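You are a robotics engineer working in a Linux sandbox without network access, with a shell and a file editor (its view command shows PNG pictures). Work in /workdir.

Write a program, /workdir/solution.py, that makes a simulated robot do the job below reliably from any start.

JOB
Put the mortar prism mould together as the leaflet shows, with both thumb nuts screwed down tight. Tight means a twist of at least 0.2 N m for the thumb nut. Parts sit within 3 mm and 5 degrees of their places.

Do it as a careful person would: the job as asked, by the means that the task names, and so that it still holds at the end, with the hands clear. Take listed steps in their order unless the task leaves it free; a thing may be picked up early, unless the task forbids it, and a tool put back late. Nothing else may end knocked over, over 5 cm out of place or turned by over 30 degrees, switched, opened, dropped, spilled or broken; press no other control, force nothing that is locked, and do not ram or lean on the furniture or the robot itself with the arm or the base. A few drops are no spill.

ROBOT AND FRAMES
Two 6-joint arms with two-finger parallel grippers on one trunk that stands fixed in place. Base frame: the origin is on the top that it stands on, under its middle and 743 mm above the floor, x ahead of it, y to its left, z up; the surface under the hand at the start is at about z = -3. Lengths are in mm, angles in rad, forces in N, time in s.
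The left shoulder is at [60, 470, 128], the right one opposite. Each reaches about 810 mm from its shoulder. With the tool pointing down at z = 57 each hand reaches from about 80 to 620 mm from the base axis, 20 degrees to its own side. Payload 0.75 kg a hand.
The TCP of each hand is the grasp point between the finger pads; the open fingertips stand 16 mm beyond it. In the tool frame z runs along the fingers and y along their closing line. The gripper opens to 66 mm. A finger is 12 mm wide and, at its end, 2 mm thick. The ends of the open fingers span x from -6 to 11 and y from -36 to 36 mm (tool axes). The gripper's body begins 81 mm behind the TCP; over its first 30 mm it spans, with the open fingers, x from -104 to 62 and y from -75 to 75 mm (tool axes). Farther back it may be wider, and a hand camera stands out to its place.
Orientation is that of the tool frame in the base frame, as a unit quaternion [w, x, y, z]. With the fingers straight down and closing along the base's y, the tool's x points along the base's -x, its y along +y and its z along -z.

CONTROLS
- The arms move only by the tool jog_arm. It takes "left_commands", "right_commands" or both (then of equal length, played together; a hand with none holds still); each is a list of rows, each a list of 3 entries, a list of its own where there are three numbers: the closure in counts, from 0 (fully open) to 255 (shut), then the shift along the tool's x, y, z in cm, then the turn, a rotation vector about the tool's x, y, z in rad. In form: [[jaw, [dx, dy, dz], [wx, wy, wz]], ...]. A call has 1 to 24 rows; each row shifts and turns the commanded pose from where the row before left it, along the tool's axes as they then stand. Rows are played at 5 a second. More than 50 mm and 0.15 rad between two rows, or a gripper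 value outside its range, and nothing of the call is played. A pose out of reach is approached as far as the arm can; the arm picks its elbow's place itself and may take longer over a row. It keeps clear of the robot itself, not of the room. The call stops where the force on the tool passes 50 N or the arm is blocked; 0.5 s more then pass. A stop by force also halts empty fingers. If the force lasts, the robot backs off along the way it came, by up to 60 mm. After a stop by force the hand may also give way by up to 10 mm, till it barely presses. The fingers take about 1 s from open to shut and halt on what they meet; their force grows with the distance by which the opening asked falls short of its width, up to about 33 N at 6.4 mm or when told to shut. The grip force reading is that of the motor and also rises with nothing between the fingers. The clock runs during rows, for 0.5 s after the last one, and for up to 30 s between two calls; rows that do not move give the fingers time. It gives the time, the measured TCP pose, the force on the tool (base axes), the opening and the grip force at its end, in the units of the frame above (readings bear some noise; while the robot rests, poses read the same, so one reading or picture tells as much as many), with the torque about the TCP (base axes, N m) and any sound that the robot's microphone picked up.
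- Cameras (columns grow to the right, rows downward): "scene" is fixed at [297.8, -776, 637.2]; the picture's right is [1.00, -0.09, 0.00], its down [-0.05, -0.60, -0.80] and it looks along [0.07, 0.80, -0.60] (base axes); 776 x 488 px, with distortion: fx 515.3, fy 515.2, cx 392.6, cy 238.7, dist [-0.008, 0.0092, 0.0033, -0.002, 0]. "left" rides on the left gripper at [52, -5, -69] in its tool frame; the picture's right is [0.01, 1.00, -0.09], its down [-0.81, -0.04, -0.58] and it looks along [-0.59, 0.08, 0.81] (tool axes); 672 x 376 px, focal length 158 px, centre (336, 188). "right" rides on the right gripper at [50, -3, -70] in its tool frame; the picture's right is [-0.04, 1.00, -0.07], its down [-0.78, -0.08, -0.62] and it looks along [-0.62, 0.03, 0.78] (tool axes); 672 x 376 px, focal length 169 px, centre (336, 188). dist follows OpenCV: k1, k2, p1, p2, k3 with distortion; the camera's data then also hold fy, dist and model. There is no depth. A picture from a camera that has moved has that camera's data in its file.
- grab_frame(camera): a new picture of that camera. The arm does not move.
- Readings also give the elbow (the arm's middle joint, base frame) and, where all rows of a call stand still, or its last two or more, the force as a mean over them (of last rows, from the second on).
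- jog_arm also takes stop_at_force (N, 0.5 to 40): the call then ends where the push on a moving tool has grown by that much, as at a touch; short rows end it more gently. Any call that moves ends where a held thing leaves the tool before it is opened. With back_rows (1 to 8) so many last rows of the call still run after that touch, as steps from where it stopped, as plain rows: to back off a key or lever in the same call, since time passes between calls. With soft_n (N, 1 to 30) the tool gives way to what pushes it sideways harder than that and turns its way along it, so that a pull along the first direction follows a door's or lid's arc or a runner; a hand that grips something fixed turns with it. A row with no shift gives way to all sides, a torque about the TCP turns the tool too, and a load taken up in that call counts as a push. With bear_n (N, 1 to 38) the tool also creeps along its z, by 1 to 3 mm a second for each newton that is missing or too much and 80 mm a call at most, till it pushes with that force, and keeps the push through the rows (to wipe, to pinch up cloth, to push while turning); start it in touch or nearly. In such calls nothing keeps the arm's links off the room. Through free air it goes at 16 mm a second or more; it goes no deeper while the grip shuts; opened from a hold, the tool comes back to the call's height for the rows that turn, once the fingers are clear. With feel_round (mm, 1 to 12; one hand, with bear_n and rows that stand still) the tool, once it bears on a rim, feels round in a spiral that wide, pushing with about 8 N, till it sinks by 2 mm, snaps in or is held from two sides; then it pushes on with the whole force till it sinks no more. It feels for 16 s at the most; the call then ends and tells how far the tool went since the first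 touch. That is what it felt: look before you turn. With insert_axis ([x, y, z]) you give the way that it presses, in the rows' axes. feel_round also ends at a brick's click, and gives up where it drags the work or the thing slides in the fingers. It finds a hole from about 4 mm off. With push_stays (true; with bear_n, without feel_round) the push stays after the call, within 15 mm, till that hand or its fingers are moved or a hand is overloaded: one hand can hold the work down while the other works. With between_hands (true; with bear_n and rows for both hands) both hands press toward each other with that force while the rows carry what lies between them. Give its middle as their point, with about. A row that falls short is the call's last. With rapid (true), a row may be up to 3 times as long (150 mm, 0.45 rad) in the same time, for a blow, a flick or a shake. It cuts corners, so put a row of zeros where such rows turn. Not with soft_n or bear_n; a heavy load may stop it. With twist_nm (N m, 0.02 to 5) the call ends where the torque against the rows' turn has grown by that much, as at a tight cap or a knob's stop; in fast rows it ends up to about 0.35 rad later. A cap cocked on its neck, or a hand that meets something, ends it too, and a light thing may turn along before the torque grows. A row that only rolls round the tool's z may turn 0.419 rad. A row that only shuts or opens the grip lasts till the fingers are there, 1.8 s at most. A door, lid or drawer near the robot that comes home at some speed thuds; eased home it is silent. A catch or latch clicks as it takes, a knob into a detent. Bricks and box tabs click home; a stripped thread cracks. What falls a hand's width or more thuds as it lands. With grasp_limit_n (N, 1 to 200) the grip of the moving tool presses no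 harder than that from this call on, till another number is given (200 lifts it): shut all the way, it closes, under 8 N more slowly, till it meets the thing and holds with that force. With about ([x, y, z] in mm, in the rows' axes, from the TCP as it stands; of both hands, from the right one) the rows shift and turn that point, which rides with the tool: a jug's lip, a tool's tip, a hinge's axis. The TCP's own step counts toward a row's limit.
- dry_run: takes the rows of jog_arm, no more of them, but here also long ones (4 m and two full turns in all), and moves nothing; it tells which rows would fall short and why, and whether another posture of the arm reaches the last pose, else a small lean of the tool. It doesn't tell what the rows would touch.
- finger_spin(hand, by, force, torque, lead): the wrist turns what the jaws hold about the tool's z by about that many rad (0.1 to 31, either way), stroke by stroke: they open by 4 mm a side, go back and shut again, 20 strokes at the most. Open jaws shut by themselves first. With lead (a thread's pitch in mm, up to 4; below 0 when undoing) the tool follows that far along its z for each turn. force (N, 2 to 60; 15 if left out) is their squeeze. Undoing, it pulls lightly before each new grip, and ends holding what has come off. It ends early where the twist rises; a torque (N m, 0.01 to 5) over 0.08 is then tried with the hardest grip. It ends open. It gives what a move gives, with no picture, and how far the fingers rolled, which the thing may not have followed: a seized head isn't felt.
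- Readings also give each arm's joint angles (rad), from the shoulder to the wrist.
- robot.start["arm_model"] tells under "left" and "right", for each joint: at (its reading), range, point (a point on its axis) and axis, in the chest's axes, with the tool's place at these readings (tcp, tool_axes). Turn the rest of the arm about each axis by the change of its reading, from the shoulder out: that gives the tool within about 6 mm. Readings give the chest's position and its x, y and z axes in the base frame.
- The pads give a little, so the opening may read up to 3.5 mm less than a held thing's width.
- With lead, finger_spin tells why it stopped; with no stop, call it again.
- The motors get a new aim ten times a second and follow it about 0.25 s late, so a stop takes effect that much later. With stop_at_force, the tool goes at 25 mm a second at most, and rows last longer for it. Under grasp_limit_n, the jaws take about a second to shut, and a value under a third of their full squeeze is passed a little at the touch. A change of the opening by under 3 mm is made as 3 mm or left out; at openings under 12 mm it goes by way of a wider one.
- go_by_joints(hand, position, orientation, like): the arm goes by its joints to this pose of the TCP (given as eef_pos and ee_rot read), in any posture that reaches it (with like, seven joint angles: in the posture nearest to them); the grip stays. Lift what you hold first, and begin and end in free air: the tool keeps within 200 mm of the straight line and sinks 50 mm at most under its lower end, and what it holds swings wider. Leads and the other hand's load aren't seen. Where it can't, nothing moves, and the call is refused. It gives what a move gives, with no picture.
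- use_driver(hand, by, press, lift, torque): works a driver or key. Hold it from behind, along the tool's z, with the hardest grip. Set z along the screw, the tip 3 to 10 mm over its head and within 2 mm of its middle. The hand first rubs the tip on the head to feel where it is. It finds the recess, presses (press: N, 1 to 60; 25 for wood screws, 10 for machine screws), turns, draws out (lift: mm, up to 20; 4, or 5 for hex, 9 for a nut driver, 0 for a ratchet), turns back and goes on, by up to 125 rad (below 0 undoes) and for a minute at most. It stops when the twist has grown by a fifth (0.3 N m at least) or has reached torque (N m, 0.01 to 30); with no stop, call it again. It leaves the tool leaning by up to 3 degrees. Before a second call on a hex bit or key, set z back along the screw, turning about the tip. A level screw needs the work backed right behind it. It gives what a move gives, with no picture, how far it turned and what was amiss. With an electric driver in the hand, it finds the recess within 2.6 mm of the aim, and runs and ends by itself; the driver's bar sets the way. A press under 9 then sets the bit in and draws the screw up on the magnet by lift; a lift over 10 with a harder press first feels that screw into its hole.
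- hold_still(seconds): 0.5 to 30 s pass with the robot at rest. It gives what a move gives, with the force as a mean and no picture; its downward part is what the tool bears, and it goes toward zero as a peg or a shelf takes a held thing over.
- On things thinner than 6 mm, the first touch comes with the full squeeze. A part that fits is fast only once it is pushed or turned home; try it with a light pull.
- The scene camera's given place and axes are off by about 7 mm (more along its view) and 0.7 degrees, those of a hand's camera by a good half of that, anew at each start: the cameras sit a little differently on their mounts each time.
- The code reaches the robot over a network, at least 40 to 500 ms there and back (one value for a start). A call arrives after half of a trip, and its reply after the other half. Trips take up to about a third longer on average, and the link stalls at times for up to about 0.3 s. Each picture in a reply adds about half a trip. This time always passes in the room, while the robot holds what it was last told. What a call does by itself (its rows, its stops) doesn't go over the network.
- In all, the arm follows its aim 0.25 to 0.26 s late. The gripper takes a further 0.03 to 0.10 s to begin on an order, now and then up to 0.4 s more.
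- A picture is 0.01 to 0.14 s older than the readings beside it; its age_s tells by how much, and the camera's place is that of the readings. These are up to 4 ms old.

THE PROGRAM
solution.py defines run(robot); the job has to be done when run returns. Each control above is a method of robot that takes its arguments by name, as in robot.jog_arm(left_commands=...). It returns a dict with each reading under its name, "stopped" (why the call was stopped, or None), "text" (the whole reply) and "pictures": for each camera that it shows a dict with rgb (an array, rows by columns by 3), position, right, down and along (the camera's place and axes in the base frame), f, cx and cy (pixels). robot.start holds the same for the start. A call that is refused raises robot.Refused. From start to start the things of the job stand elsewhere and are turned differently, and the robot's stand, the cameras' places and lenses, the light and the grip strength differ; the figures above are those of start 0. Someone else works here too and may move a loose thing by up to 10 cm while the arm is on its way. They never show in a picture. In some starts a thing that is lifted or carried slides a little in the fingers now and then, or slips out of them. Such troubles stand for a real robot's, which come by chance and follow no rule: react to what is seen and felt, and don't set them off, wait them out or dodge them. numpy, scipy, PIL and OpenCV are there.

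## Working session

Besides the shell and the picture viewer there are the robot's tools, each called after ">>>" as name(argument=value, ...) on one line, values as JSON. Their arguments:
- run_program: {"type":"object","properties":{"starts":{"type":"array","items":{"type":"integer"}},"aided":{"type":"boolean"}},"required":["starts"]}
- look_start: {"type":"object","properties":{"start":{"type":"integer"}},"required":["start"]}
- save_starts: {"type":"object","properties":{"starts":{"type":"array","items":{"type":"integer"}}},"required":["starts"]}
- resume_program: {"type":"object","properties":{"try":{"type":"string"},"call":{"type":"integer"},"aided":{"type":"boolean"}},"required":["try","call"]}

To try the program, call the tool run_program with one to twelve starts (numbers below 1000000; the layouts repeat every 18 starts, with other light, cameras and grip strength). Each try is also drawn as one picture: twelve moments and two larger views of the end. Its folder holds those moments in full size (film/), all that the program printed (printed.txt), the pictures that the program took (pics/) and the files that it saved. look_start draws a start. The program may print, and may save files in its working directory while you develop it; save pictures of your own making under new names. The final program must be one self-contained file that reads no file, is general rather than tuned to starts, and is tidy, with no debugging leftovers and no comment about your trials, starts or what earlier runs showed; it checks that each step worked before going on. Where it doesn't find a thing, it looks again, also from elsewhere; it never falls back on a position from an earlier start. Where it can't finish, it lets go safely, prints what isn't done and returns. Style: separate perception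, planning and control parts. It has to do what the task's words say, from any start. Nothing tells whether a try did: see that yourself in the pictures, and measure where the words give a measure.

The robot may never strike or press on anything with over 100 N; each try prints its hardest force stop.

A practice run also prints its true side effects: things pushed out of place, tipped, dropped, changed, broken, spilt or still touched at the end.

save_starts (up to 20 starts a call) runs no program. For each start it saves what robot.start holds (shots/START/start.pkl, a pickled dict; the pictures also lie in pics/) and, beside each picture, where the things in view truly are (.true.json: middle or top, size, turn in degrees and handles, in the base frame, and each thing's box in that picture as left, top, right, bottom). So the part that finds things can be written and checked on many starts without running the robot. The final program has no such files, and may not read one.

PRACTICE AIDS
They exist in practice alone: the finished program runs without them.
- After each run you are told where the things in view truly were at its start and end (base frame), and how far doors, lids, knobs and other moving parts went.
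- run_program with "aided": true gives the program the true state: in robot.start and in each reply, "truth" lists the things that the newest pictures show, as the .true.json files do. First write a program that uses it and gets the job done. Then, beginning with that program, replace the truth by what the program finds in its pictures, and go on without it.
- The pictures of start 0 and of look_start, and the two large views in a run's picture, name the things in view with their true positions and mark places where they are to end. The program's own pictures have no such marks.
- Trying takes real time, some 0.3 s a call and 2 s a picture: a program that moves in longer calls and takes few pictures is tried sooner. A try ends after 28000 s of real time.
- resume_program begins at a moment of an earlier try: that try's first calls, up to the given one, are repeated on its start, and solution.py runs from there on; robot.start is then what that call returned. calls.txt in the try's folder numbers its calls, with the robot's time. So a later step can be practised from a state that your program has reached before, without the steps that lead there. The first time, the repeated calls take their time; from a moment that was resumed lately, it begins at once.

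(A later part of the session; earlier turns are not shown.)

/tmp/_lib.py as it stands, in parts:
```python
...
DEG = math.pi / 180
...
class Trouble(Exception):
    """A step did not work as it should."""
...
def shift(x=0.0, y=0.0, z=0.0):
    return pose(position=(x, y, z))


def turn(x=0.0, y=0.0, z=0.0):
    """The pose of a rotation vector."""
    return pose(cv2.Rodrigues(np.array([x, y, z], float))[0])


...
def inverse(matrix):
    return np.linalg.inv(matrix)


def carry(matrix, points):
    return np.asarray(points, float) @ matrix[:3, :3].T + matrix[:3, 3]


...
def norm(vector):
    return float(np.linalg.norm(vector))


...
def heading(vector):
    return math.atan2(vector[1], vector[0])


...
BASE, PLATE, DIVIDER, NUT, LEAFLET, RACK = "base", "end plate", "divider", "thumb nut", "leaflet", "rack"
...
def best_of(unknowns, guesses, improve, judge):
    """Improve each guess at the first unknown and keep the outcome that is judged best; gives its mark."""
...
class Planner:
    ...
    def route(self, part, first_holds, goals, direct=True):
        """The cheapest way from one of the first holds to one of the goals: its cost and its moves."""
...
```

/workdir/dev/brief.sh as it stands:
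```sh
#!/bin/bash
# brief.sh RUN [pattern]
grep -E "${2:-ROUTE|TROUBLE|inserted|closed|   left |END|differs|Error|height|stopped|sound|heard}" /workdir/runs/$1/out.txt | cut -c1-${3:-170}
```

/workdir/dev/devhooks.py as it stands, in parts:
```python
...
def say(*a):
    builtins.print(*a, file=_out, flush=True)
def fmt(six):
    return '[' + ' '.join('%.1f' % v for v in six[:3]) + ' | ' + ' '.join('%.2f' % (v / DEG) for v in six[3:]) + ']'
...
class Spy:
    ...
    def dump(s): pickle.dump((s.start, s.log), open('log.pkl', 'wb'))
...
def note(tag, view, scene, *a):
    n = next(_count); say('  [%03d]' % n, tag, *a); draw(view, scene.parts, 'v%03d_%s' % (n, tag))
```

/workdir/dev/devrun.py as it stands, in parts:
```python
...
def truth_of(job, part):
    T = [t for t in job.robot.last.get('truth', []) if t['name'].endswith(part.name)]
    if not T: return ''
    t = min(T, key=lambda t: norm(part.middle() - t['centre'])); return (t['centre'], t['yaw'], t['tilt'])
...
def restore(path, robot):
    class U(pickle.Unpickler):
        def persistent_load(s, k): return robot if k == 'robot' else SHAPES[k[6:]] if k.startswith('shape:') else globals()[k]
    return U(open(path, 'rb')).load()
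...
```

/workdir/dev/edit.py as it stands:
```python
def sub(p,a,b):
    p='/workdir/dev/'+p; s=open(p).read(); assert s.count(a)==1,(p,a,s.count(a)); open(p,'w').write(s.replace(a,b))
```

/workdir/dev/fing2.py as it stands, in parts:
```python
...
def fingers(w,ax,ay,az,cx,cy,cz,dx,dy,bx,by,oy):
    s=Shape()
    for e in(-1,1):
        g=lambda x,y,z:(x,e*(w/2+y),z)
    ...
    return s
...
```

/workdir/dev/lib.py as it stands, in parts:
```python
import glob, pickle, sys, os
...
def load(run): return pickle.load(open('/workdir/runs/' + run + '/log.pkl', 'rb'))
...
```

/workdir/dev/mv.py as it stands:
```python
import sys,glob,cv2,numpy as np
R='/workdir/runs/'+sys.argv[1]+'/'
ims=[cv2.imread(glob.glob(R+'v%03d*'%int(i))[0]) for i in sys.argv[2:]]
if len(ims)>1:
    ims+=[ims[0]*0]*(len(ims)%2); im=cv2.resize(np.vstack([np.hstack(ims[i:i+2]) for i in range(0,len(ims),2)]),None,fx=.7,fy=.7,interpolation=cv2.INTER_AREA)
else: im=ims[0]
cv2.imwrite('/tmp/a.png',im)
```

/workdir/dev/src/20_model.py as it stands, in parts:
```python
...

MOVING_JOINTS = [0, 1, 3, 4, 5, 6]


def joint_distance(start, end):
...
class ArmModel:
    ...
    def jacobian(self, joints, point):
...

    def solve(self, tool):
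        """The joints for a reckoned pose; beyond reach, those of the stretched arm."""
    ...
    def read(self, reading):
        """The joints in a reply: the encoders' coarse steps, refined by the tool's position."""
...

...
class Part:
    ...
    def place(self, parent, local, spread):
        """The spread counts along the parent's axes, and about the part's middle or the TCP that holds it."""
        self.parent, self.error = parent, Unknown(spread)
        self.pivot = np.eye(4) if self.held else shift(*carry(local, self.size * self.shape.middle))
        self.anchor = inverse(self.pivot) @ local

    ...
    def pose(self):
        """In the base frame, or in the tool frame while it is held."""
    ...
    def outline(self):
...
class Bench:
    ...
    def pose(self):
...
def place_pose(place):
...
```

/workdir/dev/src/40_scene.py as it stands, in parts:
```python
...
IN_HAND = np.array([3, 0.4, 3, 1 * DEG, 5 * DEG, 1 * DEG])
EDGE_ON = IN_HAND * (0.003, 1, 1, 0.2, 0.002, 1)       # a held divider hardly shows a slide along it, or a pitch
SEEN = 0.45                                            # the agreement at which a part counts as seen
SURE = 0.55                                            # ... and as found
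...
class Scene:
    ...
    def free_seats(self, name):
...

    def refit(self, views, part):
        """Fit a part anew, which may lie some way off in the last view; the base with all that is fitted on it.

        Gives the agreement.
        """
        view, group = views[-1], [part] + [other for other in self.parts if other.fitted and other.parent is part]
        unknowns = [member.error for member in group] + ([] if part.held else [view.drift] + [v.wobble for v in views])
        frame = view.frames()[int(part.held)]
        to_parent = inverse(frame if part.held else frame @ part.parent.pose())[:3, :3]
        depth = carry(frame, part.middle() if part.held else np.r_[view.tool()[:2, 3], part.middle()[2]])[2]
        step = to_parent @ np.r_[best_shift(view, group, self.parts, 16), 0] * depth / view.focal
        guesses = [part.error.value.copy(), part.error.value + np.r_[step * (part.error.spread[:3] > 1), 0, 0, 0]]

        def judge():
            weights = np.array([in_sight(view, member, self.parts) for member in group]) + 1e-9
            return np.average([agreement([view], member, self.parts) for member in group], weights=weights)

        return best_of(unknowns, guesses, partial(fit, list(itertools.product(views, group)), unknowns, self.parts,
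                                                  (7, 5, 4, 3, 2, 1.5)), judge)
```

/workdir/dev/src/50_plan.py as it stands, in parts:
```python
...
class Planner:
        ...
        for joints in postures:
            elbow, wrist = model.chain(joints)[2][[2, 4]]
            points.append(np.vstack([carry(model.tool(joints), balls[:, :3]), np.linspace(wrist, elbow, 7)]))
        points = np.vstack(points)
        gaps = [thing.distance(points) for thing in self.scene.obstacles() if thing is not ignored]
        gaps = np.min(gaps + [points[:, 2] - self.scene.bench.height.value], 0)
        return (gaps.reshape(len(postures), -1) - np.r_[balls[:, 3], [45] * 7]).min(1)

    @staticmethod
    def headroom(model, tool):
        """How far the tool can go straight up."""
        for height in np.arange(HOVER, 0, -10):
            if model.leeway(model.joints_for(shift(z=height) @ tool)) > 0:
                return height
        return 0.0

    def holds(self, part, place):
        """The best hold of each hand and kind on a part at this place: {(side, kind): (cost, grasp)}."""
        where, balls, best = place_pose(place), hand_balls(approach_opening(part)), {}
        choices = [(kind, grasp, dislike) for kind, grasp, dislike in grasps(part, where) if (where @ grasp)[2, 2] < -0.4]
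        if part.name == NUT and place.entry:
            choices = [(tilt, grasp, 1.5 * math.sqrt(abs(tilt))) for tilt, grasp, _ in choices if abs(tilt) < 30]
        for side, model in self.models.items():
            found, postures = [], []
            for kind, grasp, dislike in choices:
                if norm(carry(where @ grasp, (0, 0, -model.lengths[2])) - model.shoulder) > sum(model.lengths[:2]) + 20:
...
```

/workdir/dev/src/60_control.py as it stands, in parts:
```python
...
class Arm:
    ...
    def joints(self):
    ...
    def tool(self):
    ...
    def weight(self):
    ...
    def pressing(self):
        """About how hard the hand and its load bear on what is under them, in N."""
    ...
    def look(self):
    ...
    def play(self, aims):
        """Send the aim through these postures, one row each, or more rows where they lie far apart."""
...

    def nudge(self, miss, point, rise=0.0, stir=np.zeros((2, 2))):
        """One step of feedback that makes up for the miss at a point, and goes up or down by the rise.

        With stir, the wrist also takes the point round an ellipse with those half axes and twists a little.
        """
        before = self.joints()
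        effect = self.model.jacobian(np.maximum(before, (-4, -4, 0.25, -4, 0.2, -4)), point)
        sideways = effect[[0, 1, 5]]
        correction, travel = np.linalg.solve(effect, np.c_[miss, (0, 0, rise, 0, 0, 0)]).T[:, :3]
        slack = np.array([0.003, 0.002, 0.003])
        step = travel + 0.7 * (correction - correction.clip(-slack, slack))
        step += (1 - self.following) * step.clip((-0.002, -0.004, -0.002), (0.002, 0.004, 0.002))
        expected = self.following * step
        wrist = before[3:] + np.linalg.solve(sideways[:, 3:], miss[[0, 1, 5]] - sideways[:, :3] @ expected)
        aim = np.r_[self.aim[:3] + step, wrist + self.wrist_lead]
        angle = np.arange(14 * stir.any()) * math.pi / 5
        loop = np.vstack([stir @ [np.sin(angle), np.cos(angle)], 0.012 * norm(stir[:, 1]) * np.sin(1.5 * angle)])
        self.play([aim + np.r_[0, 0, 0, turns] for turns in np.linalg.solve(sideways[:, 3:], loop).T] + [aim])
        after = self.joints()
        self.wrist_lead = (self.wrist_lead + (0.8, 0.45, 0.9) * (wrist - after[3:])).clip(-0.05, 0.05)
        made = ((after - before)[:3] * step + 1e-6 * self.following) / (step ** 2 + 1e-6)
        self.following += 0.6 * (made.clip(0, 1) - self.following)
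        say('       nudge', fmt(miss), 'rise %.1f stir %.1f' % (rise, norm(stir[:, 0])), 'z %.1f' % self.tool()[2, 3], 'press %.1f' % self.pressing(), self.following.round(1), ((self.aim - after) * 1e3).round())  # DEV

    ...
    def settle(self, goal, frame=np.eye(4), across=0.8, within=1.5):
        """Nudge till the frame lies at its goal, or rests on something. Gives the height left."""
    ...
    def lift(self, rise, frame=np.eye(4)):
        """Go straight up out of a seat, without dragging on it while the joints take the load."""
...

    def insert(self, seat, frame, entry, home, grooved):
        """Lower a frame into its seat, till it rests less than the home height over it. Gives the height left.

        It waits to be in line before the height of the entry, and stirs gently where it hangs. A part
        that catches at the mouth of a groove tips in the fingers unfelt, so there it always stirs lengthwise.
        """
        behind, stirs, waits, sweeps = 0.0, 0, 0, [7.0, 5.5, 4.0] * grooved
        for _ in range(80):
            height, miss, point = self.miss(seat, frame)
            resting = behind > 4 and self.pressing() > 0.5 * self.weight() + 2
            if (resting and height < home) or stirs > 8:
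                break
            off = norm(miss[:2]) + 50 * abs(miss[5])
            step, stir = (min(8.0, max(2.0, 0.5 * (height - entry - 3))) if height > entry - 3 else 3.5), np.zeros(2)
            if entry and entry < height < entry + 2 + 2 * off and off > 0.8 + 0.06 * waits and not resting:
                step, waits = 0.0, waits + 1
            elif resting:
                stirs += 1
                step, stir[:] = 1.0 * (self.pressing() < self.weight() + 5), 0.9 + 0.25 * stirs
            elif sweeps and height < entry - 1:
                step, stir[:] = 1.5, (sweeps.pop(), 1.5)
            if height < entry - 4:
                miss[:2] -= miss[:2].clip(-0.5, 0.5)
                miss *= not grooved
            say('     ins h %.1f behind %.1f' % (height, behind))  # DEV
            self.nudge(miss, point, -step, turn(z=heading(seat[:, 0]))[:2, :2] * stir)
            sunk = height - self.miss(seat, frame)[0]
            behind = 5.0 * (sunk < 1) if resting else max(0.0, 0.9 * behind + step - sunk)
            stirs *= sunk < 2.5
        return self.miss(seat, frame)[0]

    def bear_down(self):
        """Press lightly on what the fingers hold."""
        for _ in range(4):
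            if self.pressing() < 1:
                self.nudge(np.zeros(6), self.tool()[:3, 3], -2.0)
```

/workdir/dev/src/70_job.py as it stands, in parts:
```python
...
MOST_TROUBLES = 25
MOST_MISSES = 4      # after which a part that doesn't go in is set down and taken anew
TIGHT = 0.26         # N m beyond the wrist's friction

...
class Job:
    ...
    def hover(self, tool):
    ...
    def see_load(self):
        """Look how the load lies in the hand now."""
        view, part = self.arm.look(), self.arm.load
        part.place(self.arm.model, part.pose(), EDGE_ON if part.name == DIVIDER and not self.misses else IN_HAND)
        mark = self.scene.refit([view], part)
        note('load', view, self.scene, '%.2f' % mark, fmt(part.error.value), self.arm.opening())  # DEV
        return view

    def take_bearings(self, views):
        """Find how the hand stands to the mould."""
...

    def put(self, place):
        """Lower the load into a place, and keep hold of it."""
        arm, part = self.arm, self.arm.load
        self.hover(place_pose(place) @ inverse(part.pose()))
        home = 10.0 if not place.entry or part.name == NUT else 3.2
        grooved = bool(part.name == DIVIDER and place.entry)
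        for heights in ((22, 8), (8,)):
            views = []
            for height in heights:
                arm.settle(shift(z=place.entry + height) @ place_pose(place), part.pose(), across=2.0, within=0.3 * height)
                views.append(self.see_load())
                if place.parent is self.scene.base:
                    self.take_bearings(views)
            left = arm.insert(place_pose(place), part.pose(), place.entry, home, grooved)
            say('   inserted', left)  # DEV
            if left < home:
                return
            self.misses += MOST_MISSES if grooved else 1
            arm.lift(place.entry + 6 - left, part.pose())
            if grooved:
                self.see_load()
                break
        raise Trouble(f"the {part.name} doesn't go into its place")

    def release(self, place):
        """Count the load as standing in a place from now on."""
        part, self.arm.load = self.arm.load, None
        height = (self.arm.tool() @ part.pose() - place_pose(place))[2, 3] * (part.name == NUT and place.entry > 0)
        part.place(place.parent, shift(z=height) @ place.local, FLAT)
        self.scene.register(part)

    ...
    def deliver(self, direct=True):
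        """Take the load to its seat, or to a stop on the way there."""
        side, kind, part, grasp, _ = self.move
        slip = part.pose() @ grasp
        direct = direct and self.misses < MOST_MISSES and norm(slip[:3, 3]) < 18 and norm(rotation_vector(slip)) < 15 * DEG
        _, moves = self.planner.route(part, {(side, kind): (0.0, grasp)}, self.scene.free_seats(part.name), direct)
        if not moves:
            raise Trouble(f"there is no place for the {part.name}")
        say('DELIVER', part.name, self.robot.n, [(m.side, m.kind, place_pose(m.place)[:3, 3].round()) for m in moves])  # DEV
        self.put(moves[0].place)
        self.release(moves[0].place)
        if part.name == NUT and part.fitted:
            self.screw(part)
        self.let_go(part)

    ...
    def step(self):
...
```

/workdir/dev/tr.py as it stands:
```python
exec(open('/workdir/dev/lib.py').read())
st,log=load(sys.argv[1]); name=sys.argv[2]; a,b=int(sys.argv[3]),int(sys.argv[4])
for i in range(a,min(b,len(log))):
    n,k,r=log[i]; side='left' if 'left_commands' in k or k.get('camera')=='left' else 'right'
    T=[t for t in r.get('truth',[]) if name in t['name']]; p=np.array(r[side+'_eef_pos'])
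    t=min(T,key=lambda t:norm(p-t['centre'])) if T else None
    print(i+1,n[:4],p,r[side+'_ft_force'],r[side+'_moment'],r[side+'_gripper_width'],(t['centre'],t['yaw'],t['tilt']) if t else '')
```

```bash
cd /workdir/dev; sed -i "s/^    n,k,r=log\[i\]; side/    n,k,r=log[i]\n    if n=='grab_frame': continue\n    side/" tr.py; python3 tr.py 020_start2 divider 27 60;  python3 tr.py 020_start2 base 27 60 | sed -n '1p;8p;20p'; python3 tr.py 020_start2 plate 27 60 | sed -n '1p;8p;20p'; python3 mv.py 020_start2 6 7
```

```text
29 jog_ [265.4 105.   82.4] [1.1, -0.1, -2.4] [0.12, -0.04, -0.06] 9.5 ([263.0, 107.0, 74.0], 9.0, 0)
30 jog_ [266.1 104.   79.4] [1.5, -1.0, -2.2] [0.11, -0.06, -0.07] 9.5 ([264.0, 106.0, 71.0], 9.0, 0)
31 jog_ [265.  105.1  75.9] [1.5, -1.0, -3.3] [0.12, -0.03, 0.05] 9.5 ([263.0, 108.0, 67.0], 9.0, 0)
32 jog_ [264.5 103.2  75.8] [1.6, -2.0, 0.1] [0.15, 0.21, -0.04] 9.5 ([263.0, 106.0, 67.0], 9.0, 0)
33 jog_ [264.2 103.8  73.4] [-1.5, 2.3, -0.5] [-0.09, 0.19, 0.11] 9.5 ([262.0, 106.0, 65.0], 9.0, 2)
34 jog_ [261.7 105.4  67.7] [0.5, -2.1, -2.8] [0.03, 0.26, -0.16] 9.5 ([260.0, 108.0, 58.0], 7.0, 7)
35 jog_ [261.  105.2  66.1] [-1.2, 0.5, -4.3] [0.06, 0.09, -0.14] 9.5 ([259.0, 107.0, 57.0], 7.0, 9)
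36 jog_ [261.6 105.5  63.1] [-0.4, 1.4, -3.3] [0.01, 0.09, -0.08] 9.5 ([260.0, 108.0, 53.0], 7.0, 11)
37 jog_ [262.5 105.2  61.2] [2.1, -3.2, 0.3] [0.11, 0.28, -0.11] 9.7 ([260.0, 108.0, 51.0], 7.0, 12)
38 jog_ [262.7 105.   57.8] [-2.0, 3.1, 1.0] [0.02, 0.36, -0.12] 9.7 ([261.0, 107.0, 48.0], 7.0, 15)
39 jog_ [262.8 105.   57.7] [-2.6, 3.7, 4.6] [0.05, -0.08, -0.11] 9.5 ([261.0, 107.0, 48.0], 7.0, 15)
40 jog_ [262.8 105.   57.7] [1.8, -2.3, 9.4] [0.09, 0.22, -0.12] 9.5 ([261.0, 107.0, 48.0], 7.0, 15)
41 jog_ [262.9 104.9  57.6] [0.6, -3.7, 10.8] [-0.15, -0.01, 0.02] 9.5 ([261.0, 107.0, 48.0], 8.0, 15)
42 jog_ [263.  105.1  57.5] [0.9, 0.3, 9.0] [-0.16, 0.09, 0.08] 9.5 ([261.0, 107.0, 48.0], 8.0, 15)
43 jog_ [263.1 105.2  57.4] [1.8, -3.4, 13.3] [-0.03, 0.12, 0.04] 9.5 ([261.0, 107.0, 48.0], 8.0, 15)
44 jog_ [263.3 105.   57.3] [2.3, -1.1, 11.8] [0.05, 0.17, -0.2] 9.5 ([261.0, 107.0, 48.0], 8.0, 15)
45 jog_ [263.5 105.1  57.1] [-0.1, 1.9, 12.0] [-0.32, 0.23, -0.26] 9.5 ([262.0, 107.0, 48.0], 8.0, 15)
46 jog_ [263.8 105.2  56.9] [1.7, -0.3, 10.5] [-0.24, 0.25, -0.2] 9.5 ([262.0, 107.0, 47.0], 8.0, 15)
47 jog_ [264.3 105.1  56.5] [3.0, -3.7, 12.4] [-0.06, 0.37, -0.2] 9.5 ([262.0, 107.0, 47.0], 8.0, 15)
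48 jog_ [264.7 105.1  56.2] [3.1, -1.9, 12.3] [-0.01, 0.38, -0.21] 9.5 ([263.0, 107.0, 47.0], 8.0, 14)
49 jog_ [265.  104.8  56. ] [3.2, -4.2, 12.2] [-0.03, 0.35, -0.2] 9.5 ([263.0, 107.0, 47.0], 8.0, 14)
50 jog_ [265.  104.9  56. ] [2.6, -1.3, 5.4] [-0.02, 0.27, -0.1] 9.5 ([263.0, 107.0, 47.0], 8.0, 14)
51 jog_ [265.  104.9  56. ] [1.8, -1.6, 2.5] [0.04, 0.36, -0.03] 9.5 ([263.0, 107.0, 47.0], 8.0, 14)
52 jog_ [265.1 104.9  56. ] [2.2, -3.3, -4.6] [0.05, 0.44, 0.04] 9.5 ([263.0, 107.0, 47.0], 8.0, 14)
53 jog_ [265.1 104.7  56.5] [-1.6, 3.8, -11.0] [-0.12, -0.05, -0.05] 9.5 ([263.0, 107.0, 48.0], 8.0, 14)
54 jog_ [265.2 104.4  57.3] [-0.8, 2.5, -14.7] [-0.09, 0.05, 0.14] 9.5 ([263.0, 107.0, 48.0], 8.0, 14)
55 jog_ [266.8 104.   63.4] [-1.7, 2.5, -15.2] [-0.04, 0.02, 0.24] 9.5 ([265.0, 106.0, 55.0], 8.0, 14)
56 jog_ [268.  104.1  70.5] [-0.7, 2.5, -13.9] [0.07, -0.17, 0.26] 9.5 ([266.0, 107.0, 62.0], 8.0, 14)
57 jog_ [266.9 101.5  77.6] [0.3, -0.5, -12.5] [0.05, -0.17, 0.07] 9.5 ([265.0, 103.0, 69.0], 8.0, 15)
58 jog_ [265.7 102.5  84.8] [0.9, 0.8, -12.5] [-0.08, -0.09, -0.11] 9.5 ([263.0, 105.0, 76.0], 7.0, 15)
29 jog_ [265.4 105.   82.4] [1.1, -0.1, -2.4] [0.12, -0.04, -0.06] 9.5 ([275.0, 34.0, 10.0], 8.0, 0)
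36 jog_ [261.6 105.5  63.1] [-0.4, 1.4, -3.3] [0.01, 0.09, -0.08] 9.5 ([275.0, 34.0, 10.0], 8.0, 0)
48 jog_ [264.7 105.1  56.2] [3.1, -1.9, 12.3] [-0.01, 0.38, -0.21] 9.5 ([275.0, 34.0, 10.0], 8.0, 0)
29 jog_ [265.4 105.   82.4] [1.1, -0.1, -2.4] [0.12, -0.04, -0.06] 9.5 ([375.0, 48.0, 28.0], 8.0, 0)
36 jog_ [261.6 105.5  63.1] [-0.4, 1.4, -3.3] [0.01, 0.09, -0.08] 9.5 ([174.0, 20.0, 28.0], -172.0, 0)
48 jog_ [264.7 105.1  56.2] [3.1, -1.9, 12.3] [-0.01, 0.38, -0.21] 9.5 ([375.0, 48.0, 28.0], 8.0, 0)
```

View /tmp/a.png

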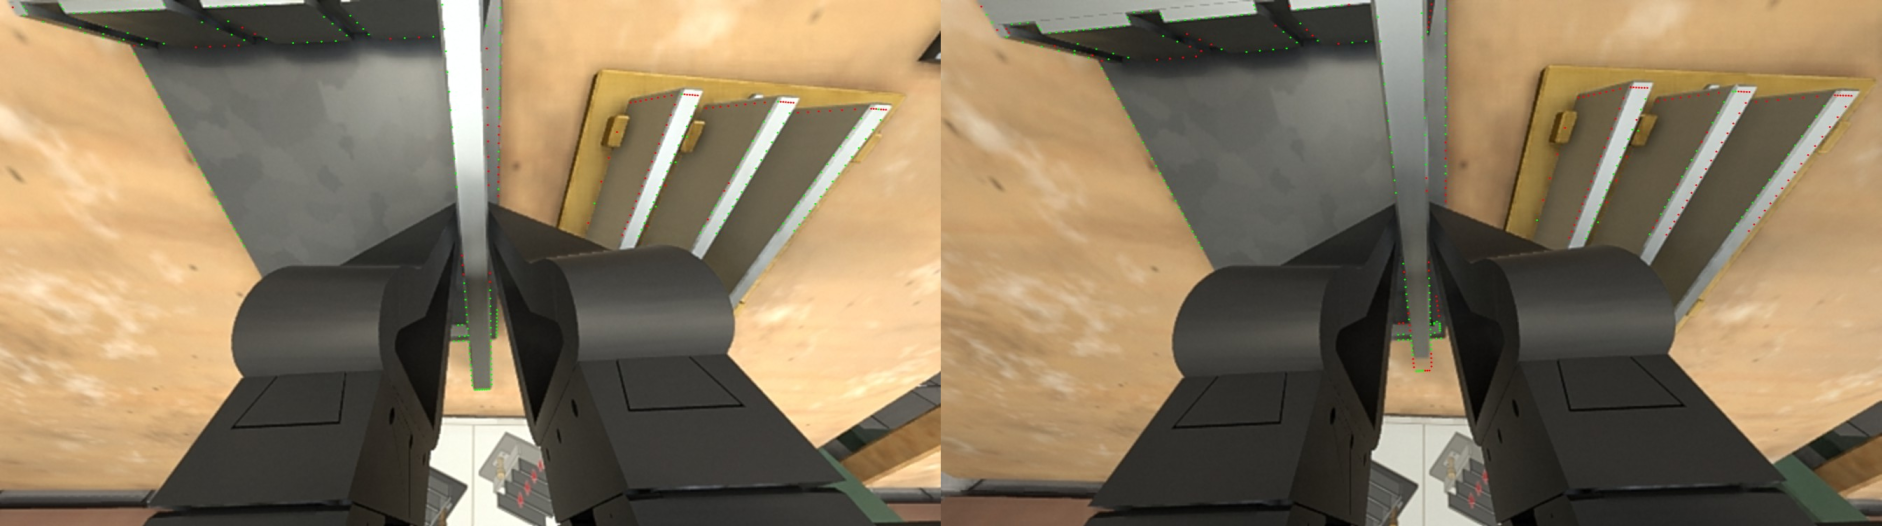

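```bash
cd /workdir/dev
cat > /tmp/e1.py <<'EOF'
from edit import sub
C, J, S, M = 'src/60_control.py', 'src/70_job.py', 'src/40_scene.py', 'src/20_model.py'
sub(M, '''and about the part's middle or the TCP that holds it."""''', '''and about the part's middle or the pads that hold it."""''')
sub(M, "self.pivot = np.eye(4) if self.held else shift(*carry(local, self.size * self.shape.middle))", "self.pivot = shift(*(PAD_MIDDLE if self.held else carry(local, self.size * self.shape.middle)))")
sub(M, '''MOVING_JOINTS = [0, 1, 3, 4, 5, 6]
''', '''MOVING_JOINTS = [0, 1, 3, 4, 5, 6]
PAD_MIDDLE = (3.0, 0.0, 10.0)
''')
sub(C, '''    def insert(self, seat, frame, entry, home, grooved):
        """Lower a frame into its seat, till it rests less than the home height over it. Gives the height left.

        It waits to be in line before the height of the entry, and stirs gently where it hangs. A part
        that catches at the mouth of a groove tips in the fingers unfelt, so there it always stirs lengthwise.
        """
        behind, stirs, waits, sweeps = 0.0, 0, 0, [7.0, 5.5, 4.0] * grooved
''', '''    def insert(self, seat, frame, entry, home, deepest=-math.inf, guided=False):
        """Lower a frame into its seat, till it rests less than the home height over it. Gives the height left.

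        It waits to be in line before the height of the entry, and stirs gently where it hangs.
        """
        behind, stirs, waits = 0.0, 0, 0
''')
sub(C, '''            elif sweeps and height < entry - 1:
                step, stir[:] = 1.5, (sweeps.pop(), 1.5)
''', '')
sub(C, "or stirs > 8:", "or stirs > 8 or height < deepest:")
sub(C, '''                miss *= not grooved
''', '')
sub(C, "self.nudge(miss, point, -step, turn(z=heading(seat[:, 0]))[:2, :2] * stir)", "self.nudge(miss * (not guided), point, -step, turn(z=heading(seat[:, 0]))[:2, :2] * stir)")
EOF
PYTHONPATH=. python3 /tmp/e1.py
cat > exp_div.py <<'EOF'
TIPPED = np.array([0.01, 0.4, 0.01, 0.2 * DEG, 5 * DEG, 1 * DEG])
def see_tipping(job):
    arm = job.arm; view, part = arm.look(), arm.load
    part.place(arm.model, part.pose(), TIPPED)
    mark = best_of([part.error], [(0, 0, 0, 0, p * DEG, 0) for p in (0, -3, 3, -6, 6, -10, 10, -14, 14)], partial(fit, [(view, part)], [part.error], (), (4, 3, 2, 1.5)), partial(agreement, [view], part))
    note('tip', view, job.scene, '%.2f' % mark, fmt(part.error.value))
    return part.error.value[4]
def weave(arm, seat, frame, depth, amp, periods, rows=24):
    height, miss, point = arm.miss(seat, frame)
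    effect = arm.model.jacobian(arm.joints(), point)
    travel = np.linalg.solve(effect, (0, 0, -depth, 0, 0, 0))
    k = np.arange(1, rows + 1); env = np.minimum(1, np.minimum(k / 5, (rows - k) / 4))
    loop = turn(z=heading(seat[:, 0]))[:3, :2] @ (np.array(amp)[:, None] * env * np.sin(2 * math.pi * k / np.array(periods)[:, None]))
    turns = np.linalg.solve(effect[[0, 1, 5]][:, 3:], loop).T
    arm.play([arm.aim + travel * i / rows + np.r_[0, 0, 0, t] for i, t in zip(k, turns)])
def run(robot):
    robot = Spy(robot); job = restore(RESUME, robot); robot.n = 647
    try:
        job.step(); arm = job.arm; part = arm.load; rnd = np.random.default_rng(1)
        side, kind, _, grasp, _ = job.move
        place = job.planner.route(part, {(side, kind): (0.0, grasp)}, job.scene.free_seats(part.name))[1][0].place
        job.hover(place_pose(place) @ inverse(part.pose())); total = 0; views = []
        for height in (22, 8):
            arm.settle(shift(z=place.entry + height) @ place_pose(place), part.pose(), across=2.0, within=0.3 * height)
            views.append(job.see_load()); job.take_bearings(views)
        for trial in range(60):
            mode = trial % 3
            if mode == 0: bias = rnd.normal(0, (1.3, 0.6))
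            seat = shift(1.2, 0.3) @ place_pose(place) @ shift(*bias)
            if abs(total) > 7 * DEG: mode = 9; seat = place_pose(place) @ shift(6 * np.sign(total) * -np.sign(part.pose()[0, 0]))
            arm.settle(shift(z=place.entry + 8) @ seat, part.pose(), across=2.0, within=2.4)
            if mode in (0, 9): left = arm.insert(seat, part.pose(), place.entry, 3, place.entry - 4)
            else:
                arm.insert(seat, part.pose(), place.entry, 3, place.entry + 3.5)
                weave(arm, seat, part.pose(), arm.miss(seat, part.pose())[0] - place.entry + 4, *[((3, 2.5), (7, 4.5)), ((5.5, 4), (7, 4.5))][mode - 1])
                left = arm.insert(seat, part.pose(), place.entry, 3, place.entry - 4, True)
            tr = truth_of(job, part); pitch = see_tipping(job); total += pitch
            say('TRIAL', trial, 'mode', mode, bias.round(1), 'depth %.1f pivot %.1f total %.1f' % (place.entry - left, pitch / DEG, total / DEG), tr)
            arm.lift(place.entry + 5 + abs(pitch) * 82 - left, part.pose())
            if abs(total) > 20 * DEG: break
            if trial % 6 == 5:
                arm.settle(shift(z=place.entry + 18) @ place_pose(place), part.pose(), across=2.0, within=4); job.take_bearings([arm.look()])
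    except Exception:
        import traceback; say(traceback.format_exc()); raise
    finally: robot.dump()
EOF
./build.sh devhooks.py devrun.py exp_div.py
```

```text
(no output)
```

>>> resume_program(try="017_start2", call=647, aided=true)

```text
start 2: the program ran to its end; ended at 1898 s after 1116 calls; force stops 0; side effects: prism wall is still touched; picture: runs/021_start2/film.png
truly, at the start (base frame, mm): mould base middle [275.0, 34.0, 10.0], turned 8.0 degrees; end plate middle [334.0, -202.0, 14.0], turned -111.0 degrees; end plate middle [263.0, -392.0, 14.0], turned -159.0 degrees; mould divider middle [279.0, 339.0, 23.0], turned 2.0 degrees; mould divider middle [281.0, 293.0, 23.0], turned 2.0 degrees; mould divider middle [283.0, 248.0, 23.0], turned 2.0 degrees; mould divider middle [284.0, 203.0, 23.0], turned 2.0 degrees; thumb nut middle [478.0, 46.0, 7.0], turned 170.0 degrees; thumb nut middle [488.0, 188.0, 7.0], turned -116.0 degrees; leaflet middle [649.0, 74.0, 129.0], turned -88.0 degrees
truly, at the end (base frame, mm): mould base middle [275.0, 34.0, 10.0], turned 8.0 degrees; end plate middle [375.0, 48.0, 28.0], turned 7.0 degrees; end plate middle [174.0, 20.0, 28.0], turned -171.0 degrees; mould divider middle [265.0, 109.0, 82.0], turned 8.0 degrees; mould divider middle [281.0, 293.0, 23.0], turned 2.0 degrees; mould divider middle [283.0, 248.0, 23.0], turned 2.0 degrees; mould divider middle [284.0, 203.0, 23.0], turned 2.0 degrees; thumb nut middle [383.0, 49.0, 39.0], turned -155.0 degrees; thumb nut middle [166.0, 19.0, 39.0], turned 37.0 degrees; leaflet middle [652.0, 73.0, 129.0], turned -89.0 degrees
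```

```bash
cd /workdir/dev; ./brief.sh 021_start2 "TRIAL|Error"
```

```text
TRIAL 0 mode 0 [0.4 0.5] depth 4.1 pivot -0.0 total -0.0 ([265.0, 107.0, 64.0], 8.0, 0)
TRIAL 1 mode 1 [0.4 0.5] depth 4.5 pivot -0.6 total -0.6 ([265.0, 108.0, 64.0], 8.0, 1)
TRIAL 2 mode 2 [0.4 0.5] depth 4.6 pivot 1.1 total 0.5 ([265.0, 108.0, 64.0], 8.0, 1)
TRIAL 3 mode 0 [ 0.4 -0.8] depth 4.0 pivot -0.9 total -0.5 ([264.0, 108.0, 64.0], 8.0, 0)
TRIAL 4 mode 1 [ 0.4 -0.8] depth 6.7 pivot -0.4 total -0.8 ([264.0, 108.0, 61.0], 8.0, 0)
TRIAL 5 mode 2 [ 0.4 -0.8] depth 5.3 pivot -0.4 total -1.3 ([264.0, 108.0, 63.0], 8.0, 0)
TRIAL 6 mode 0 [1.2 0.3] depth 5.0 pivot 0.0 total -1.2 ([265.0, 107.0, 63.0], 8.0, 0)
TRIAL 7 mode 1 [1.2 0.3] depth 5.5 pivot 2.5 total 1.3 ([263.0, 109.0, 63.0], 8.0, 3)
TRIAL 8 mode 2 [1.2 0.3] depth 4.5 pivot 1.9 total 3.2 ([262.0, 107.0, 64.0], 8.0, 3)
TRIAL 9 mode 0 [-0.7  0.3] depth 6.3 pivot -0.1 total 3.1 ([265.0, 107.0, 62.0], 8.0, 1)
TRIAL 10 mode 1 [-0.7  0.3] depth 6.4 pivot -4.3 total -1.3 ([267.0, 109.0, 62.0], 8.0, 4)
TRIAL 11 mode 2 [-0.7  0.3] depth 5.3 pivot -0.5 total -1.8 ([264.0, 107.0, 63.0], 8.0, 1)
TRIAL 12 mode 0 [0.5 0.2] depth 4.5 pivot -0.0 total -1.8 ([265.0, 107.0, 64.0], 8.0, 0)
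TRIAL 13 mode 1 [0.5 0.2] depth 5.5 pivot -0.0 total -1.8 ([264.0, 108.0, 63.0], 8.0, 0)
TRIAL 14 mode 2 [0.5 0.2] depth 4.9 pivot -1.1 total -2.9 ([264.0, 108.0, 64.0], 8.0, 1)
TRIAL 15 mode 0 [0.  0.3] depth 5.9 pivot 0.0 total -2.9 ([266.0, 108.0, 62.0], 8.0, 1)
TRIAL 16 mode 1 [0.  0.3] depth 4.8 pivot -0.3 total -3.2 ([265.0, 107.0, 64.0], 8.0, 0)
TRIAL 17 mode 2 [0.  0.3] depth 4.5 pivot -0.0 total -3.2 ([264.0, 108.0, 64.0], 8.0, 0)
TRIAL 18 mode 0 [-1.  -0.1] depth 5.7 pivot -3.5 total -6.7 ([267.0, 108.0, 63.0], 8.0, 3)
TRIAL 19 mode 1 [-1.  -0.1] depth 5.3 pivot -0.2 total -6.9 ([265.0, 108.0, 63.0], 8.0, 1)
TRIAL 20 mode 2 [-1.  -0.1] depth 7.1 pivot -4.4 total -11.3 ([269.0, 106.0, 62.0], 8.0, 4)
TRIAL 21 mode 9 [-0.6  0.4] depth 4.7 pivot 1.9 total -9.4 ([259.0, 106.0, 64.0], 8.0, 3)
TRIAL 22 mode 9 [-0.6  0.4] depth 6.8 pivot 4.3 total -5.1 ([258.0, 107.0, 61.0], 8.0, 5)
TRIAL 23 mode 2 [-0.6  0.4] depth 5.0 pivot -2.3 total -7.4 ([269.0, 103.0, 64.0], 8.0, 3)
TRIAL 24 mode 9 [ 0.1 -0.2] depth 5.3 pivot 5.1 total -2.3 ([259.0, 106.0, 61.0], 9.0, 5)
TRIAL 25 mode 1 [ 0.1 -0.2] depth 5.1 pivot 0.1 total -2.2 ([266.0, 108.0, 62.0], 8.0, 1)
TRIAL 26 mode 2 [ 0.1 -0.2] depth 5.5 pivot -3.2 total -5.4 ([268.0, 108.0, 62.0], 9.0, 4)
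TRIAL 27 mode 0 [-1.  -0.2] depth 9.1 pivot -0.4 total -5.8 ([266.0, 108.0, 58.0], 8.0, 1)
TRIAL 28 mode 1 [-1.  -0.2] depth 4.7 pivot 0.7 total -5.1 ([266.0, 107.0, 62.0], 8.0, 0)
TRIAL 29 mode 2 [-1.  -0.2] depth 5.6 pivot -0.6 total -5.6 ([263.0, 107.0, 61.0], 8.0, 1)
TRIAL 30 mode 0 [ 0.  -0.2] depth 4.4 pivot -0.1 total -5.7 ([265.0, 108.0, 63.0], 8.0, 0)
TRIAL 31 mode 1 [ 0.  -0.2] depth 4.2 pivot -0.1 total -5.8 ([264.0, 108.0, 63.0], 8.0, 0)
TRIAL 32 mode 2 [ 0.  -0.2] depth 5.0 pivot -3.2 total -9.0 ([266.0, 107.0, 63.0], 9.0, 3)
TRIAL 33 mode 9 [1.7 0.6] depth 5.7 pivot 4.8 total -4.1 ([259.0, 108.0, 61.0], 9.0, 4)
TRIAL 34 mode 1 [1.7 0.6] depth 5.2 pivot -2.3 total -6.4 ([266.0, 105.0, 62.0], 8.0, 3)
TRIAL 35 mode 2 [1.7 0.6] depth 4.3 pivot 2.4 total -4.0 ([264.0, 107.0, 63.0], 8.0, 2)
TRIAL 36 mode 0 [-3.5 -1.1] depth 4.2 pivot -2.3 total -6.3 ([270.0, 110.0, 64.0], 9.0, 3)
TRIAL 37 mode 1 [-3.5 -1.1] depth 4.9 pivot -2.9 total -9.1 ([269.0, 112.0, 63.0], 8.0, 4)
TRIAL 38 mode 9 [-3.5 -1.1] depth 4.3 pivot 3.4 total -5.7 ([258.0, 107.0, 63.0], 8.0, 3)
TRIAL 39 mode 0 [-0.2 -0.3] depth 5.6 pivot 0.0 total -5.7 ([265.0, 108.0, 62.0], 8.0, 1)
TRIAL 40 mode 1 [-0.2 -0.3] depth 6.8 pivot -0.0 total -5.8 ([265.0, 108.0, 61.0], 8.0, 1)
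TRIAL 41 mode 2 [-0.2 -0.3] depth 6.2 pivot 0.2 total -5.5 ([266.0, 108.0, 61.0], 8.0, 1)
TRIAL 42 mode 0 [0.3 0.1] depth 8.4 pivot 0.2 total -5.3 ([265.0, 108.0, 58.0], 8.0, 1)
TRIAL 43 mode 1 [0.3 0.1] depth 4.6 pivot -0.3 total -5.6 ([263.0, 108.0, 62.0], 8.0, 1)
TRIAL 44 mode 2 [0.3 0.1] depth 4.3 pivot -1.0 total -6.6 ([263.0, 108.0, 62.0], 8.0, 2)
TRIAL 45 mode 0 [ 2.8 -0.7] depth 6.6 pivot 0.2 total -6.4 ([263.0, 107.0, 60.0], 8.0, 0)
TRIAL 46 mode 1 [ 2.8 -0.7] depth 5.9 pivot 6.7 total 0.3 ([260.0, 107.0, 60.0], 11.0, 6)
TRIAL 47 mode 2 [ 2.8 -0.7] depth 4.8 pivot 1.9 total 2.2 ([263.0, 108.0, 61.0], 8.0, 1)
TRIAL 48 mode 0 [-0.5  1.2] depth 5.3 pivot -0.0 total 2.1 ([266.0, 108.0, 62.0], 8.0, 1)
TRIAL 49 mode 1 [-0.5  1.2] depth 4.0 pivot 0.1 total 2.3 ([265.0, 108.0, 63.0], 8.0, 1)
TRIAL 50 mode 2 [-0.5  1.2] depth 7.0 pivot -4.0 total -1.7 ([266.0, 106.0, 60.0], 9.0, 5)
TRIAL 51 mode 0 [0.8 0.4] depth 4.8 pivot 0.0 total -1.7 ([265.0, 108.0, 62.0], 8.0, 1)
TRIAL 52 mode 1 [0.8 0.4] depth 5.2 pivot 0.0 total -1.7 ([265.0, 108.0, 62.0], 8.0, 1)
TRIAL 53 mode 2 [0.8 0.4] depth 5.0 pivot 0.4 total -1.3 ([264.0, 107.0, 62.0], 8.0, 1)
TRIAL 54 mode 0 [-0.7 -1. ] depth 8.2 pivot -5.0 total -6.3 ([266.0, 110.0, 59.0], 8.0, 6)
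TRIAL 55 mode 1 [-0.7 -1. ] depth 5.2 pivot -1.8 total -8.1 ([265.0, 109.0, 62.0], 8.0, 2)
TRIAL 56 mode 9 [-0.7 -1. ] depth 4.8 pivot 5.3 total -2.9 ([258.0, 107.0, 62.0], 9.0, 4)
TRIAL 57 mode 0 [0.2 0.1] depth 6.0 pivot 0.0 total -2.8 ([265.0, 108.0, 61.0], 8.0, 1)
TRIAL 58 mode 1 [0.2 0.1] depth 5.6 pivot -0.0 total -2.8 ([265.0, 108.0, 62.0], 8.0, 1)
TRIAL 59 mode 2 [0.2 0.1] depth 4.0 pivot -1.2 total -4.1 ([265.0, 110.0, 63.0], 8.0, 3)
```

```bash
cd /workdir/dev
cat > /tmp/e1.py <<'EOF'
from edit import sub
C, J, S, M = 'src/60_control.py', 'src/70_job.py', 'src/40_scene.py', 'src/20_model.py'
sub(C, "rise=0.0, stir=np.zeros((2, 2))):", "rise=0.0, stir=0.0):")
sub(C, "round an ellipse with those half axes and twists", "round a circle that wide and twists")
sub(C, '''        angle = np.arange(14 * stir.any()) * math.pi / 5
        loop = np.vstack([stir @ [np.sin(angle), np.cos(angle)], 0.012 * norm(stir[:, 1]) * np.sin(1.5 * angle)])
        self.play([aim + np.r_[0, 0, 0, turns] for turns in np.linalg.solve(sideways[:, 3:], loop).T] + [aim])
''', '''        angle = np.arange(14 if stir else 0) * math.pi / 5
        circle = stir * np.array([np.cos(angle), np.sin(angle), 0.012 * np.sin(1.5 * angle)])
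        self.play([aim + np.r_[0, 0, 0, turns] for turns in np.linalg.solve(sideways[:, 3:], circle).T] + [aim])
''')
sub(C, "(rise, norm(stir[:, 0])), 'z", "(rise, stir), 'z")
a = open(C).read(); i, j = a.index('    def insert(self'), a.index('    def bear_down')
open(C, 'w').write(a[:i] + '''    def insert(self, seat, frame, entry, home, depth=math.inf, guided=False):
        """Lower a frame into its seat, till it rests less than the home height over it. Gives the height left.

        It waits to be in line before the height of the entry, stirs gently where it hangs, and goes
        no further than the depth below the entry. Where it is guided, it lets the seat lead it.
        """
        behind, stirs, waits = 0.0, 0, 0
        for _ in range(80):
            height, miss, point = self.miss(seat, frame)
            resting = behind > 4 and self.pressing() > 0.5 * self.weight() + 2
            if (resting and height < home) or stirs > 8 or height < entry - depth:
                break
            off = norm(miss[:2]) + 50 * abs(miss[5])
            step, stir = (min(8.0, max(2.0, 0.5 * (height - entry - 3))) if height > entry - 3 else 3.5), 0.0
            if entry and entry < height < entry + 2 + 2 * off and off > 0.8 + 0.06 * waits and not resting:
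                step, waits = 0.0, waits + 1
            elif resting:
                stirs += 1
                step, stir = 1.0 * (self.pressing() < self.weight() + 5), 0.9 + 0.25 * stirs
            if height < entry - 4:
                miss[:2] -= miss[:2].clip(-0.5, 0.5)
            say('     ins h %.1f behind %.1f' % (height, behind))  # DEV
            self.nudge(miss * (not guided), point, -step, stir)
            sunk = height - self.miss(seat, frame)[0]
            behind = max(0.0, 0.9 * behind + step - sunk) if not stir else 5.0 * (sunk < 1)
            stirs *= sunk < 2.5
        return self.miss(seat, frame)[0]

''' + a[j:])
sub(S, '''EDGE_ON = IN_HAND * (0.003, 1, 1, 0.2, 0.002, 1)       # a held divider hardly shows a slide along it, or a pitch
''', '''SUNK = IN_HAND * (0.003, 1, 1, 0.2, 0.002, 1)          # a held divider shows only one end, which tells its depth
TIPPED = IN_HAND * (0.003, 1, 0.003, 0.2, 1, 1)        # ... or its pitch
''')
sub(S, '''    def refit(self, views, part):''', '''    @staticmethod
    def tipping(view, part):
        """Fit the pitch of a held divider anew. Gives the change, which is above zero if its unseen end has risen."""
        part.place(part.parent, part.pose(), TIPPED)
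        best_of([part.error], [(0, 0, 0, 0, pitch * DEG, 0) for pitch in (0, -3, 3, -6, 6, -10, 10, -14, 14)],
                partial(fit, [(view, part)], [part.error], (), (4, 3, 2, 1.5)), partial(agreement, [view], part))
        note('tip', view, namedtuple('S', 'parts')([part]), fmt(part.error.value))  # DEV
        return part.error.value[4]

    def refit(self, views, part):''')
sub(J, "EDGE_ON if part.name == DIVIDER and not self.misses else IN_HAND", "SUNK if part.name == DIVIDER else IN_HAND")
sub(J, "self.misses < MOST_MISSES and", "self.misses < 2 and")
sub(J, '''MOST_MISSES = 4      # after which a part that doesn't go in is set down and taken anew
''', '''HOME = 3.2           # the height over its seat below which a plate or divider that rests is in it
''')
a = open(J).read(); i, j = a.index('    def put(self, place):'), a.index('    def release(self')
open(J, 'w').write(a[:i] + '''    def lower(self, place):
        """Tells whether the load came to rest in the place."""
        home = HOME if place.entry and self.arm.load.name == PLATE else 10.0
        return self.arm.insert(place_pose(place), self.arm.load.pose(), place.entry, home) < home

    def lower_into_grooves(self, place):
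        """An end that catches tips the divider in the fingers. That isn't felt, so the camera looks for it."""
        arm, part = self.arm, self.arm.load
        for depth in (4, 10, math.inf):
            left = arm.insert(place_pose(place), part.pose(), place.entry, HOME, depth, guided=depth > 10)
            if left < HOME:
                return True
            pitch = self.scene.tipping(arm.look(), part)
            if abs(pitch) > 1.5 * DEG:
                part.place(arm.model, part.pose() @ shift(math.copysign(2.2, pitch * part.pose()[0, 0])), SUNK)
                return False
            if left > place.entry - depth:
                return False

    def put(self, place):
        """Lower the load into a place, and keep hold of it."""
        arm, part = self.arm, self.arm.load
        grooved = bool(part.name == DIVIDER and place.entry)
        self.hover(place_pose(place) @ inverse(part.pose()))
        for heights in [(22, 8)] + [(8,)] * (5 if grooved else 1):
            views = []
            for height in heights:
                arm.settle(shift(z=place.entry + height) @ place_pose(place), part.pose(), across=2.0, within=0.3 * height)
                views.append(self.see_load())
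                if place.parent is self.scene.base:
                    self.take_bearings(views)
            if self.lower_into_grooves(place) if grooved else self.lower(place):
                say('   inserted %.1f' % arm.miss(place_pose(place), part.pose())[0])  # DEV
                return
            say('   not inserted %.1f' % arm.miss(place_pose(place), part.pose())[0])  # DEV
            arm.lift(place_pose(place)[2, 3] + place.entry + 6 - carry(arm.tool(), part.outline())[:, 2].min(), part.pose())
        self.misses += 1 + grooved
        raise Trouble(f"the {part.name} doesn't go into its place")

''' + a[j:])
EOF
PYTHONPATH=. python3 /tmp/e1.py; ./build.sh devhooks.py devrun.py
```

```text
(no output)
```

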